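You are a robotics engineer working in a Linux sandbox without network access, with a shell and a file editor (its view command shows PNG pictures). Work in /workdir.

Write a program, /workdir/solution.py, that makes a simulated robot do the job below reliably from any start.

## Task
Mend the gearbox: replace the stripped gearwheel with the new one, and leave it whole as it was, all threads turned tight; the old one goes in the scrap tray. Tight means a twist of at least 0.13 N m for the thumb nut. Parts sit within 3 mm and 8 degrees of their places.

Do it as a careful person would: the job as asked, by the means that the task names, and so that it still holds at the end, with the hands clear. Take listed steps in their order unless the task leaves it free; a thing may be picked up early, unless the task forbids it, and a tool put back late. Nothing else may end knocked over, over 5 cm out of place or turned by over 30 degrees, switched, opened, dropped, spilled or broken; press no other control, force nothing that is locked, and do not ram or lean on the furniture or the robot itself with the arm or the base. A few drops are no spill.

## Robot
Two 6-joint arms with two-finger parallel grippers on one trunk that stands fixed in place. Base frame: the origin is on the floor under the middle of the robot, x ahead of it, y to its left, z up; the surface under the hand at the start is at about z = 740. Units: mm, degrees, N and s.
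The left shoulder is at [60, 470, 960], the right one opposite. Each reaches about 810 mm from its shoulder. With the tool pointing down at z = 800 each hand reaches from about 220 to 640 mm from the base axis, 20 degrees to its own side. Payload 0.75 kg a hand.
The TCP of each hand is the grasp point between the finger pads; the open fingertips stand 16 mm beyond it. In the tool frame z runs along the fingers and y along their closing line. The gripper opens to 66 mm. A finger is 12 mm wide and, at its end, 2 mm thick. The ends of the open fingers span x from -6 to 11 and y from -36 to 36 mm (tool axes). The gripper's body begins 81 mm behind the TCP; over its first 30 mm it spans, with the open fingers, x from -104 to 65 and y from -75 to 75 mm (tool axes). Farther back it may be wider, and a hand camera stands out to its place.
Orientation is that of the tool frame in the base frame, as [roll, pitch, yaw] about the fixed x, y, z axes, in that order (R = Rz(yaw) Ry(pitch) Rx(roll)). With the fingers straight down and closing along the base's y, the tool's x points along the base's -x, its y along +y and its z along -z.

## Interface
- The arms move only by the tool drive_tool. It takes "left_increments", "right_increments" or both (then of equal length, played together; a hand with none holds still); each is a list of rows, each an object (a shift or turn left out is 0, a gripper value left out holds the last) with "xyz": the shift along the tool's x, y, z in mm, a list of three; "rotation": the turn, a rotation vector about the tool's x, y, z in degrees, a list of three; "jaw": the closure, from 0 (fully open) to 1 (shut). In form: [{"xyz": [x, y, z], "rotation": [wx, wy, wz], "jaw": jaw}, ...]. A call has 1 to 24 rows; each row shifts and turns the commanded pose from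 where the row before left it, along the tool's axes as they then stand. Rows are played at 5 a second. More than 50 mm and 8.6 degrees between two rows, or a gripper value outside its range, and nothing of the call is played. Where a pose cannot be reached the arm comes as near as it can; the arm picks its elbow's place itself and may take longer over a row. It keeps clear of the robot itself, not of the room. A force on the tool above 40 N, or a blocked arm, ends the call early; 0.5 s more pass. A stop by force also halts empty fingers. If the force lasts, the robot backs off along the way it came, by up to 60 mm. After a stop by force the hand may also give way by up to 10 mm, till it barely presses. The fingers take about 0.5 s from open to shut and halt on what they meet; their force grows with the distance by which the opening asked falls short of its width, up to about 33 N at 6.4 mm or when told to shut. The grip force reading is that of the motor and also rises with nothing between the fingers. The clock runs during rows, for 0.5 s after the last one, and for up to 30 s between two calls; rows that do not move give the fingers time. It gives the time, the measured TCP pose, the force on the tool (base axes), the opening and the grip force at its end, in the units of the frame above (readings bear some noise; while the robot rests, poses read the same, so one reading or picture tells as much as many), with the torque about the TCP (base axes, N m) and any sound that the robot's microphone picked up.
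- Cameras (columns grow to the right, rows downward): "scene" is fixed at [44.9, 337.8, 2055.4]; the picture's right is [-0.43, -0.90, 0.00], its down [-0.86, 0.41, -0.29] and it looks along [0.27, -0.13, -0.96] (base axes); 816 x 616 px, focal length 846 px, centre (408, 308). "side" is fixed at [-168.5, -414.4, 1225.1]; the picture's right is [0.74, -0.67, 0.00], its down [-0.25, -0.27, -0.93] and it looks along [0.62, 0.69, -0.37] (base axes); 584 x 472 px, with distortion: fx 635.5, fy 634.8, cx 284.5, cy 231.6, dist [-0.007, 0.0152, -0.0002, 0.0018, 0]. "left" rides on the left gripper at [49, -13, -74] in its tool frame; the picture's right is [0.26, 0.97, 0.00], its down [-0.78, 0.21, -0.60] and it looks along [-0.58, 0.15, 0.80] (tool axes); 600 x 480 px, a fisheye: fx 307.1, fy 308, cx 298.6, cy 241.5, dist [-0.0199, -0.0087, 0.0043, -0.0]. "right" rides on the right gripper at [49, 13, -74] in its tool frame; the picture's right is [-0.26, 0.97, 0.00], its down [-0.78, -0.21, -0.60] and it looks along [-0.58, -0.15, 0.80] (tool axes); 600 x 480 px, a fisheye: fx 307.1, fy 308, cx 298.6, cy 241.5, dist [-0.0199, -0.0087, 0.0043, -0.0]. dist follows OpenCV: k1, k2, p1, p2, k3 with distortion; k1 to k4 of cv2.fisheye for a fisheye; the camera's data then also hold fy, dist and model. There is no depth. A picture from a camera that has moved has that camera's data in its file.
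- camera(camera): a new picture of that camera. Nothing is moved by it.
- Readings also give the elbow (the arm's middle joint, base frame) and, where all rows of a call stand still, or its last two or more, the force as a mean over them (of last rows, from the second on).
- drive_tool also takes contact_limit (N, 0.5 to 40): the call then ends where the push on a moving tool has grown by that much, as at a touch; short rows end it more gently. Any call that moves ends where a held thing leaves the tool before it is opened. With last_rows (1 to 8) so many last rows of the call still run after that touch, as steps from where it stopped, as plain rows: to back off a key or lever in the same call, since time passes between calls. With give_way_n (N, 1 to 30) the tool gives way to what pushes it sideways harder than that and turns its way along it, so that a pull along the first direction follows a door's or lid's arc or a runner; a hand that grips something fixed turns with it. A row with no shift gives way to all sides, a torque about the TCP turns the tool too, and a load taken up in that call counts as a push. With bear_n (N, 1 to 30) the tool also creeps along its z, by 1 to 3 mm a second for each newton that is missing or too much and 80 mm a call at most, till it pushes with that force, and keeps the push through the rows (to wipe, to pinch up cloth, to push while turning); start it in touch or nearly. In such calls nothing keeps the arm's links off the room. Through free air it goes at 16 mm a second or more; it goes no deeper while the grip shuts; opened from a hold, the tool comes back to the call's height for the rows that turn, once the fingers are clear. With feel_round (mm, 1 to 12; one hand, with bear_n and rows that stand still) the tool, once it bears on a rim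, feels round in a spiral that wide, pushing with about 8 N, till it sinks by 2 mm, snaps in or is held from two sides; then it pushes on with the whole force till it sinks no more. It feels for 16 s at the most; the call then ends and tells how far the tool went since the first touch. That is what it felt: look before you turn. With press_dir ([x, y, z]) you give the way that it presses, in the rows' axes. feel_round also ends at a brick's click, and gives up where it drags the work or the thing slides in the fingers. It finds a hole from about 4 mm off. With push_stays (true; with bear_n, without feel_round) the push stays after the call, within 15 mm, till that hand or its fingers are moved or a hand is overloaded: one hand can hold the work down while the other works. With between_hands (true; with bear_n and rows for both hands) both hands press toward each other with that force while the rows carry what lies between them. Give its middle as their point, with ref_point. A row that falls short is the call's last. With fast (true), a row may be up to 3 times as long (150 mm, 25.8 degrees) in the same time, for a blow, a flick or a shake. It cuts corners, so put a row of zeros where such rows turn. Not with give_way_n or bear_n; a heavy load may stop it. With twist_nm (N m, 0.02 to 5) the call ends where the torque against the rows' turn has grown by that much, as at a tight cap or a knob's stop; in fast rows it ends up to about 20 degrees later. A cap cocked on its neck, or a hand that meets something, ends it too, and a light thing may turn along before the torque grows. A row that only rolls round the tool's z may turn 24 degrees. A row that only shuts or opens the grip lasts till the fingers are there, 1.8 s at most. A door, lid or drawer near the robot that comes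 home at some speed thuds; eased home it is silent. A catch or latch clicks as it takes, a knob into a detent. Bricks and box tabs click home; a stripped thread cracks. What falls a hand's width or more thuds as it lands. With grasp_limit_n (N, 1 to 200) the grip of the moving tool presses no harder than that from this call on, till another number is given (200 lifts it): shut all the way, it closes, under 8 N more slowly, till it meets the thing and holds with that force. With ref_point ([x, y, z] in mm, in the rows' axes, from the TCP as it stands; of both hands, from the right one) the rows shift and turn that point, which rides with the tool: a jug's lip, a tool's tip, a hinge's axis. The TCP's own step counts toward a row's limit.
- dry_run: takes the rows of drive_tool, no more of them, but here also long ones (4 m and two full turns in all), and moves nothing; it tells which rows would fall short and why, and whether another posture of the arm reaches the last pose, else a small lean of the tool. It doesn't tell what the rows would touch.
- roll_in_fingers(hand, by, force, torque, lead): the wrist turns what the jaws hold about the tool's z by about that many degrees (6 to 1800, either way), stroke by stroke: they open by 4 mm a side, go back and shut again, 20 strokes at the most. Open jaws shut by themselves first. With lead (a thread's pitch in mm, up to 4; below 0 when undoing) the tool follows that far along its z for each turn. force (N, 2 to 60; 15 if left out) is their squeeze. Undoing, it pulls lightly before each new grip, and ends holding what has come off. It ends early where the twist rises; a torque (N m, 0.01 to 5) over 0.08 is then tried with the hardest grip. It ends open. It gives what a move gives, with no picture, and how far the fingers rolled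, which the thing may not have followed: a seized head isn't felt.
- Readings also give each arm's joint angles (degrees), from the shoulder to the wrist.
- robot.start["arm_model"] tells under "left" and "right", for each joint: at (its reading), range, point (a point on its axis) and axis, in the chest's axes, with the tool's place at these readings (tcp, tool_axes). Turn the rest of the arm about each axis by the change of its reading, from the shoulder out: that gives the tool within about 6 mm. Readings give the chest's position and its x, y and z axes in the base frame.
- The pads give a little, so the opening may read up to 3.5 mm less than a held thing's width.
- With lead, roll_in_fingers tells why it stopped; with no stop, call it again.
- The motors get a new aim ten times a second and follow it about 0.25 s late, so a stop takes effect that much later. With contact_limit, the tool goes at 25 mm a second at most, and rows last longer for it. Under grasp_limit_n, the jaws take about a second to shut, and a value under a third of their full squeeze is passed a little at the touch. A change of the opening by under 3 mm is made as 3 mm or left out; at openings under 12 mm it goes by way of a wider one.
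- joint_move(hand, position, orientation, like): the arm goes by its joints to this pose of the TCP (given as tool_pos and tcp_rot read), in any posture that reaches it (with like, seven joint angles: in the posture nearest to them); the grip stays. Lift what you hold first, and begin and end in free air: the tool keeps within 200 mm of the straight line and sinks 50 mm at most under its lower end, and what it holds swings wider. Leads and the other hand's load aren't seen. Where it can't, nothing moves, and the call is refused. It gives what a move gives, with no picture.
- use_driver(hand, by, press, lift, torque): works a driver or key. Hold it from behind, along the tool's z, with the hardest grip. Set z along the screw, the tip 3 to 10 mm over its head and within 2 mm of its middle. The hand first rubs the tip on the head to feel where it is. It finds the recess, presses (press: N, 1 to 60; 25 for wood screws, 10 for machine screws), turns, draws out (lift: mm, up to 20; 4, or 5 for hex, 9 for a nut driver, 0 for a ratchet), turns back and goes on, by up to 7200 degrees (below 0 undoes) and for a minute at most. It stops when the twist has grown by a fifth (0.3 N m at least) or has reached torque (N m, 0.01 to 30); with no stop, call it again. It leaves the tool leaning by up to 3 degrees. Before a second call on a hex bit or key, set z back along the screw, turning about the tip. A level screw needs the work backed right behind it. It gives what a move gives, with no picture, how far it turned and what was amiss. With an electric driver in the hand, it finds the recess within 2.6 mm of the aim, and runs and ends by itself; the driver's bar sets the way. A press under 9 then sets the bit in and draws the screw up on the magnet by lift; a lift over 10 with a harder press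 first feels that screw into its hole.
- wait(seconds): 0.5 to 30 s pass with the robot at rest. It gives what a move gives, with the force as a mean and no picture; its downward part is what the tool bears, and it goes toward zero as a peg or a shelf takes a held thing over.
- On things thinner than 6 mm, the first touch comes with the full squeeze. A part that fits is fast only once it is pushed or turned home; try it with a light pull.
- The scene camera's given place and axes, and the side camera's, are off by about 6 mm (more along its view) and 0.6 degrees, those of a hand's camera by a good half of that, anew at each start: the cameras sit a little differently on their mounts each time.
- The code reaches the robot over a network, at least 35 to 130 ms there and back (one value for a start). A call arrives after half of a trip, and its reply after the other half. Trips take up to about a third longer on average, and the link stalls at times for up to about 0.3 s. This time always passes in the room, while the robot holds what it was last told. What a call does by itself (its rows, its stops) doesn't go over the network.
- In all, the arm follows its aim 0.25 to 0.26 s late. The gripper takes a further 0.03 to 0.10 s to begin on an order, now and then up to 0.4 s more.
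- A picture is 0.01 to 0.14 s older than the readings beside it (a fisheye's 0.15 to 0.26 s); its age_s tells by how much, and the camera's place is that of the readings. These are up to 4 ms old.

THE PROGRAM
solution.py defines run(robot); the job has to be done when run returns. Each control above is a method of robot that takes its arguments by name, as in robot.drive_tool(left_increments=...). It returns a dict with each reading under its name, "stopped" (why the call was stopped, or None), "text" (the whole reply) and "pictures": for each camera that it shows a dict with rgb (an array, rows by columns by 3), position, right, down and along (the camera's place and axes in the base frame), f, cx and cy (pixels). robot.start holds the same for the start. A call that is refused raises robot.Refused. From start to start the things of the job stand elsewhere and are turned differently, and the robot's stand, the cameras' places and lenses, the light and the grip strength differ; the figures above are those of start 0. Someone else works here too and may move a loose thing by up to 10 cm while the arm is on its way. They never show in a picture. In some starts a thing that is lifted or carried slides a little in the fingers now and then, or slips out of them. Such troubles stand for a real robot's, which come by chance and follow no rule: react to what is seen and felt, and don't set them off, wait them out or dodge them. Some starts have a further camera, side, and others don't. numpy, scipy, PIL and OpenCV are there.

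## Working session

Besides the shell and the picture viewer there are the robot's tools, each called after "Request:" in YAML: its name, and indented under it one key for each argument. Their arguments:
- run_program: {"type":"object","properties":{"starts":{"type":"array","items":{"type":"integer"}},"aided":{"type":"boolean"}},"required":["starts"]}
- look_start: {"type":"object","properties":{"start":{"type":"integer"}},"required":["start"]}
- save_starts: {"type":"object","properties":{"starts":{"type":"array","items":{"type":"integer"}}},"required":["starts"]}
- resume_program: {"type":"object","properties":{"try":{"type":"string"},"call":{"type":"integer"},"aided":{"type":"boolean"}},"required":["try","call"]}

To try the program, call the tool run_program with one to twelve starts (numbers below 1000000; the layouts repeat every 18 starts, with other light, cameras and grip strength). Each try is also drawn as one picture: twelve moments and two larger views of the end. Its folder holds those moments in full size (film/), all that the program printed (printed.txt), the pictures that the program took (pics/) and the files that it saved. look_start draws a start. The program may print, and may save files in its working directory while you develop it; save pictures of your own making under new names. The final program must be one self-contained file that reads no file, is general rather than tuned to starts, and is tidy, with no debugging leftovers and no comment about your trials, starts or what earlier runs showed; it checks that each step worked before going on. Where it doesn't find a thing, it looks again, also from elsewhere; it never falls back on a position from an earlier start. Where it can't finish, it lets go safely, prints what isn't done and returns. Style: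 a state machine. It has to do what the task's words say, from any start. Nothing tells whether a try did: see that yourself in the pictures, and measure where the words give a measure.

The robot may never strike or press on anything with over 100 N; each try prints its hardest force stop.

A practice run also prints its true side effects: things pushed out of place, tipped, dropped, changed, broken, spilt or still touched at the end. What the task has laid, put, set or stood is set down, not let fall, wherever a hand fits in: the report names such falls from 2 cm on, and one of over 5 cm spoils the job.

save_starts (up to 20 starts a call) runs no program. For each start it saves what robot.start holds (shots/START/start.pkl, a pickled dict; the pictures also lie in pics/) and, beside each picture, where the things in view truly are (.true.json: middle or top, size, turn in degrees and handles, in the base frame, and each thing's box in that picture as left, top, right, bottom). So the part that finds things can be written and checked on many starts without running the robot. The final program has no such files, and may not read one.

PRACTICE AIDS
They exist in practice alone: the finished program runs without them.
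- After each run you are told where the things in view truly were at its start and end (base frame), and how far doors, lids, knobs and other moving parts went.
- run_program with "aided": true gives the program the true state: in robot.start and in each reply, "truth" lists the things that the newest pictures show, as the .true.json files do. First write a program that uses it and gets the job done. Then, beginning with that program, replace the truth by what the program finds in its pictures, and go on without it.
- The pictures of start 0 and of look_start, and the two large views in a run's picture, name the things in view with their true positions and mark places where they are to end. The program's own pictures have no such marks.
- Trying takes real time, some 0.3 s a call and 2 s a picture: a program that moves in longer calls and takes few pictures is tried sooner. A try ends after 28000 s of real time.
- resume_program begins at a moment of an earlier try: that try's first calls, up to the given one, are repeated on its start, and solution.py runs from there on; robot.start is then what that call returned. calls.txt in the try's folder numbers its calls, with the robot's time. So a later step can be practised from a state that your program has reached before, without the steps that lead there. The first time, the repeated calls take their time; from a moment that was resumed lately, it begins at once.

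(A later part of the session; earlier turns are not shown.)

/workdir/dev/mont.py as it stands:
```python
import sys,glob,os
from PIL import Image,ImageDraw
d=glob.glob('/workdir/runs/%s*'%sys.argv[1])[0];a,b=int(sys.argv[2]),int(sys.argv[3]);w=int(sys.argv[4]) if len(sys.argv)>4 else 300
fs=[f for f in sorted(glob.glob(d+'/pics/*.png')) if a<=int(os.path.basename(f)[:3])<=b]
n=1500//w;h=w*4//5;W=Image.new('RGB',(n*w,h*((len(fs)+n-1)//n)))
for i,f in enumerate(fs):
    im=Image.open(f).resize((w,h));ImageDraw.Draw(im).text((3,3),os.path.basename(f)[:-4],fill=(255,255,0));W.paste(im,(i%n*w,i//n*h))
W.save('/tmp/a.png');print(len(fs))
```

```bash
cd /workdir/dev; ls ../runs/062_start185/pics | grep png | tr '\n' ' ' | cut -c400-1500; tail -175 ../runs/062_start185/calls.txt | head -30 | tr '\n' ';'
```

```text
left.png 152_left.png 162_left.png 167_left.png 169_left.png 177_left.png 184_left.png 195_left.png 202_left.png 209_left.png 217_left.png 223_left.png 226_left.png 228_left.png 232_left.png 240_left.png 243_left.png 245_left.png 249_left.png 255_left.png 260_left.png 262_left.png 265_left.png 267_left.png 269_left.png 276_left.png 278_left.png 281_left.png 283_left.png 285_left.png 292_left.png 294_left.png 296_left.png 299_left.png 301_left.png 307_left.png 310_left.png 312_left.png 314_left.png 316_left.png 323_left.png 325_left.png 327_left.png 330_left.png 332_left.png 338_left.png 341_left.png 343_left.png 345_left.png 347_left.png 354_left.png 356_left.png 358_left.png 360_left.png 367_left.png 369_left.png 371_left.png 373_left.png 375_left.png 381_left.png 384_left.png 386_left.png 388_left.png 390_left.png 392_left.png 
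169 317.5 s drive_tool;170 321.5 s drive_tool;171 322.4 s drive_tool;172 323.6 s drive_tool;173 327.6 s drive_tool;174 327.8 s camera;175 330.4 s drive_tool;176 332.4 s drive_tool;177 336.5 s drive_tool;178 337.3 s drive_tool;179 338.5 s drive_tool;180 342.6 s drive_tool;181 342.7 s camera;182 345.0 s drive_tool;183 346.8 s drive_tool;184 350.9 s drive_tool;185 353.5 s drive_tool;186 353.6 s camera;187 355.4 s drive_tool;188 360.3 s drive_tool;189 360.4 s camera;190 362.7 s drive_tool;191 362.9 s camera;192 367.7 s drive_tool;193 369.9 s drive_tool;194 370.0 s camera;195 372.2 s drive_tool;196 374.9 s drive_tool;197 375.7 s drive_tool;198 377.0 s drive_tool;
```

View /workdir/runs/062_start185/film.png

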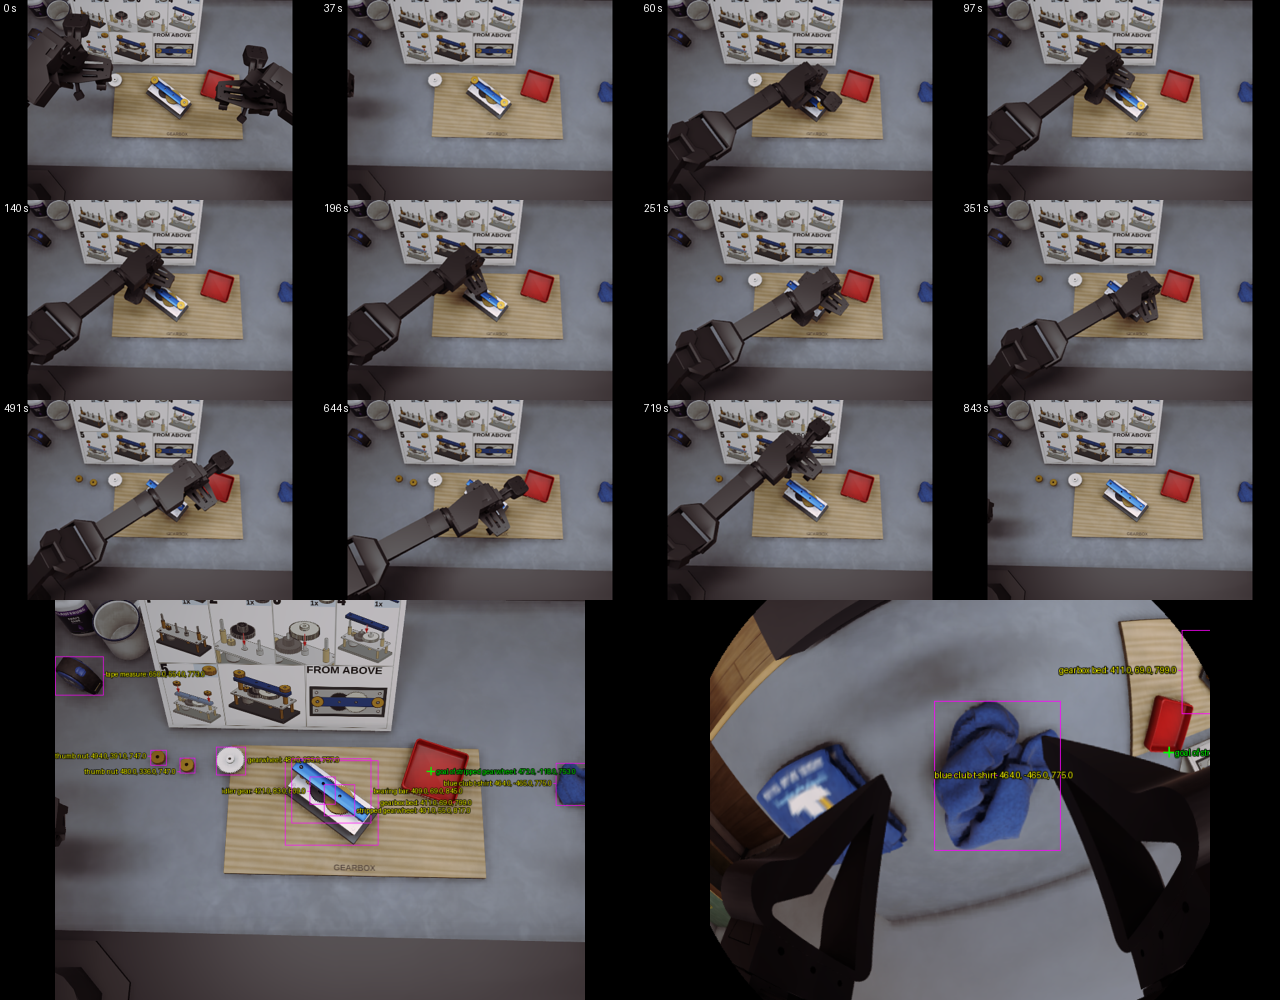

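```bash
cd /workdir/dev; python mont.py 062_start185 245 269 500; sed -n 200,225p ../runs/062_start185/calls.txt | tr '\n' ';'
```

```text
8
200 381.3 s drive_tool;201 384.7 s drive_tool;202 384.9 s camera;203 389.4 s drive_tool;204 389.5 s camera;205 391.6 s drive_tool;206 391.7 s camera;207 394.0 s drive_tool;208 395.2 s drive_tool;209 398.7 s drive_tool;210 398.8 s camera;211 401.1 s drive_tool;212 401.9 s joint_move;213 402.7 s drive_tool;214 404.0 s drive_tool;215 407.8 s drive_tool;216 408.0 s camera;217 409.3 s drive_tool;218 410.3 s drive_tool;219 411.8 s drive_tool;220 411.9 s camera;221 423.6 s drive_tool;222 423.7 s camera;223 435.9 s drive_tool;224 436.0 s camera;225 445.5 s drive_tool;
```

View /tmp/a.png

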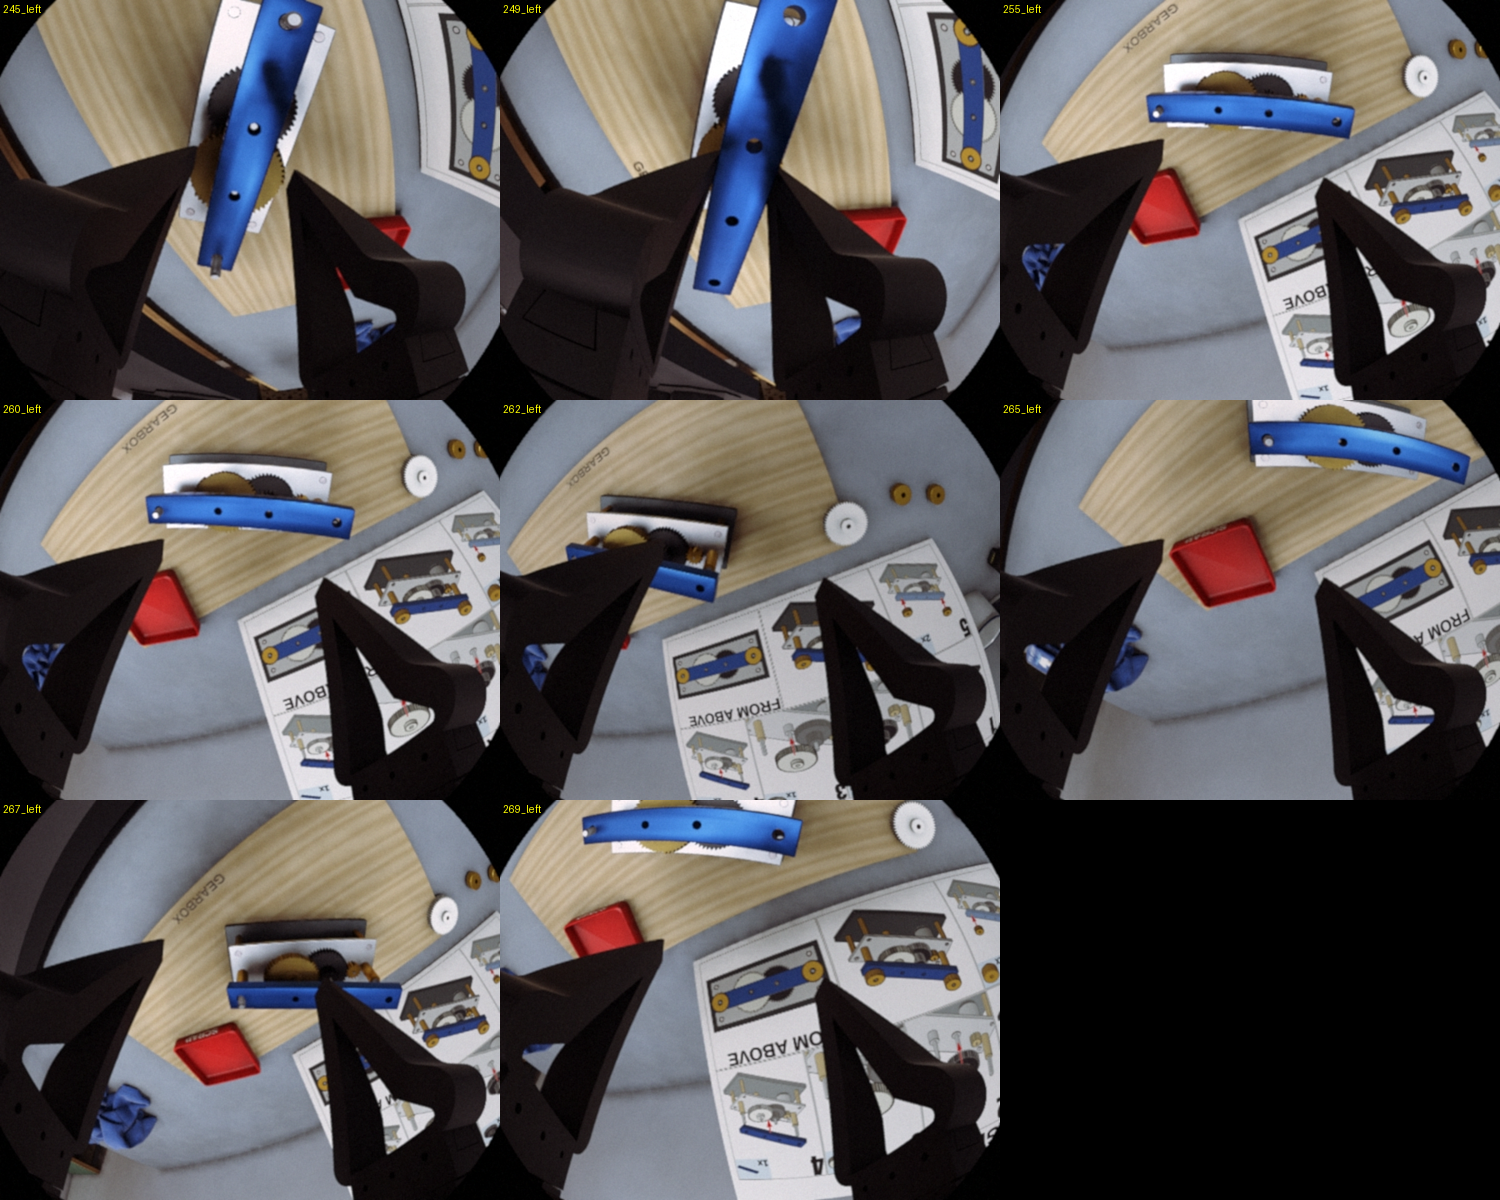

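```bash
cd /workdir/runs; grep -h "height bearing bar" 0[345]*/log.txt | awk '{print $5, $4}' | sort -n | head -14 | tr '\n' ';'; grep -h "height bearing bar" 0[345]*/log.txt | wc -l;  grep -h "height bearing bar" 0[345]*/log.txt | awk '{print $4}' | sort -n | sed -n '1,3p;$p' | tr '\n' ' '; echo; grep -h "height bearing bar" 0[345]*/log.txt | awk '{print $4}' | sort -n | tail -8 | tr '\n' ' '; echo; sed -n 85,176p ../dev/p5_find.py
```

```text
0.66 1.33;0.72 -0.02;0.75 -0.03;0.76 -0.94;0.76 0.55;0.77 0.11;0.77 0.83;0.78 0.28;0.79 -0.06;0.79 0.20;0.79 0.30;0.79 0.30;0.79 0.32;0.79 0.35;92
-0.94 -0.69 -0.49 1.33 
0.77 0.83 0.83 0.86 0.90 1.11 1.26 1.33 
    else:
        looks.append(replace(look, half=(look.half, 8), top=look.half, symmetry=180))
    found = [(score - 0.1 * (shape is not look), raised(pose, shape.top - look.top)) for shape in looks for floor in floors
             for score, pose in find_shapes(picture, shape, centre, radius, floor, 0.45)[:5]]
    return [pose for _, pose in sorted(found, key=lambda f: -f[0])]


def stands_out(picture, look, solid, pose):
    """The share of a solid's surroundings from which it differs by the part's hue."""
    u = picture.project(apply(pose, np.vstack([solid.rim[:, :3] + (0, 0, z) for z in (solid.z0, solid.z1)])))
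    hull = cv2.convexHull(u.astype(np.float32))[:, 0]
    border = np.vstack([np.linspace(a, b, int(norm(b - a)) + 1) for a, b in zip(hull, np.roll(hull, -1, 0))])
    spokes = border - border.mean(0)
    inner, outer = (log_colours(picture, border[None] + step)[0] @ look.hue
                    for step in (-0.35 * spokes, 5 * spokes / np.linalg.norm(spokes, axis=1)[:, None]))
    contrast = (np.percentile(np.nan_to_num(inner, nan=-9), 70) - outer) / look.contrast
    return float(np.mean(np.nan_to_num(np.clip(contrast, 0, 1), nan=0.4)))


def any_way_up(picture, solids, boss, place):
    """Likely (pose, merit) pairs of a part that is seen at about this place, whichever way it is tilted.

    The two sides of a round part differ only by the `boss` on one of them, so that counts extra.
    """
    def facing(pose):
        return unit(eye - pose[:3, 3]) @ pose[:3, 2]

    middle, free = np.array((0, 0, 7.0)), (10, 10, 10, 8, 8, 5)
    point, eye = apply(place, middle), picture.pose[:3, 3]
    rough, fits = [], []
    for tilt in (0, 20, 40, 65, 90, 115, 140, 160, 180) if boss else (0, 15, 30):
        for way in np.linspace(0, 360, int(14 * np.sin(np.radians(tilt))) + 1, endpoint=False):
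            R = turn(rot_z(way) @ (tilt, 0, 0)) @ place[:3, :3]
            _, start = slide(picture, solids, frame(R, point - R @ middle), 14)
            rough.append(refine(picture, solids, start, start, free, (), (5, 3.5, 2.5, 2)))
    rough.sort(key=lambda fit: -fit[1])
    for side in (1, -1):
        for start in [pose for pose, _ in rough if side * facing(pose) > EDGE_ON][:4]:
            pose, merit = refine(picture, solids, start, start, free)
            if boss and side * (boss.z0 - middle[2]) > 0:
                merit += 0.7 * (refine(picture, [boss], pose, pose, [0.1] * 6, (), (2,))[1] - 0.25)
            if side * facing(pose) > EDGE_ON:
                fits.append((pose, merit + 0.05 * (abs(wrap(tilt_of(pose), 90)) < 8)))
    return fits


def on_narrow_side(picture, solids, place, floor):
    """Likely (pose, merit) pairs of the bar, should it stand on a narrow side with at least one end on the floor."""
    def height(R):
        return floor + np.abs(R[2, :2]) @ solids[0].half

    middle, eye, fits = np.array((0, 0, 5.0)), picture.pose[:3, 3], []
    sight = apply(place, middle) - eye
    for slope in range(-24, 25, 12):
        R = place[:3, :3] @ turn((0, slope, 0)) @ turn((90, 0, 0))
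        start = frame(R, eye + sight * (height(R) - eye[2]) / sight[2] - R @ middle)
        fits.append(locate(picture, solids, start, (10, 3, 10, 2, 5, 6), (), 20))
    return [(pose, merit) for pose, merit in fits if abs(apply(pose, middle)[2] - height(pose)) < 18]


class FreeSpace:
    """A map of where the table is bare, kept up from pictures."""
    CELL = 4.0

    def __init__(self, centre):
        self.grid = level_grid(centre, 44, self.CELL, TABLE_TOP)
        self.bare = np.zeros(self.grid.shape[:2], bool)
        self.barred = np.zeros_like(self.bare)

    def update(self, picture, hiding=()):
        """Takes over what the picture shows; `hiding` lists the (solids, pose) of things in front of the table."""
        colours = log_colours(picture, picture.project(self.grid))
        unseen = np.isnan(colours[..., 0])
        for solids, pose in hiding:
            eye, points = apply(inv(pose), picture.pose[:3, 3]), apply(inv(pose), self.grid.reshape(-1, 3))
            for solid in solids:
                unseen |= solid.hides(eye, points, -6.0).reshape(unseen.shape)
        usual = np.median(colours[~unseen], axis=0)
        colours[unseen] = usual
        colours = cv2.GaussianBlur(colours, (0, 0), 1.0)
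        steep = np.abs(colours - cv2.GaussianBlur(colours, (0, 0), 1.5)).max(2) > 0.06
        odd = (np.ptp(colours - usual, axis=2) > 0.25) | (np.abs((colours - usual).mean(2)) > 1.0)
        shown = cv2.dilate(unseen.astype(np.uint8), np.ones((5, 5))) == 0
        self.bare[shown] = ~(steep | odd)[shown]

    def bar(self, point):
        self.barred |= np.linalg.norm((self.grid - point)[..., :2], axis=2) < 30

    def radii(self):
        """For each point of the grid, how far around it the table is bare."""
        free = np.pad(self.bare & ~self.barred, 1).astype(np.uint8)
        return cv2.distanceTransform(free, cv2.DIST_L2, 5)[1:-1, 1:-1] * self.CELL
```

```bash
cd /workdir; ls; ls dev; cmp solution.py dev/cand_060.py && echo same; wc -l dev/p?_*.py solution.py
```

```text
dev
pics
runs
shots
solution.py
start0
P.pkl
__pycache__
build.py
cal.py
cal2.py
cand_046.py
cand_048.py
cand_052.py
cand_054.py
cand_060.py
ck_bar.pkl
ck_gear.pkl
ck_gearon.pkl
ck_n0.pkl
ck_n1.pkl
ck_new.pkl
ck_nuton.pkl
ck_pin.pkl
ck_u6.pkl
ck_u9.pkl
dev.py
devlog.py
ed.py
fing.pkl
good_033.py
k0.py
mont.py
old
p1_geom.py
p2_vision.py
p3_arm.py
p4_parts.py
p5_find.py
p6_hand.py
p7_job.py
p8_states.py
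pick.py
stub.py
summ.py
t1.py
t10.py
t11.py
t12.py
t13.py
t14.py
t15.py
t16.py
t17.py
t18.py
t19.py
t2.py
t20.py
t21.py
t22.py
t23.py
t24.py
t25.py
t26.py
t27.py
t28.py
t29.py
t3.py
t30.py
t31.py
t32.py
t33.py
t34.py
t35.py
t36.py
t37.py
t38.py
t39.py
t4.py
t40.py
t41.py
t42.py
t43.py
t5.py
t6.py
t7.py
t8.py
t9.py
v0.py
v1.py
view.py
x0.py
same
   100 dev/p1_geom.py
   333 dev/p2_vision.py
   285 dev/p3_arm.py
    58 dev/p4_parts.py
   176 dev/p5_find.py
    67 dev/p6_hand.py
   723 dev/p7_job.py
   384 dev/p8_states.py
  2089 solution.py
  4215 total
```

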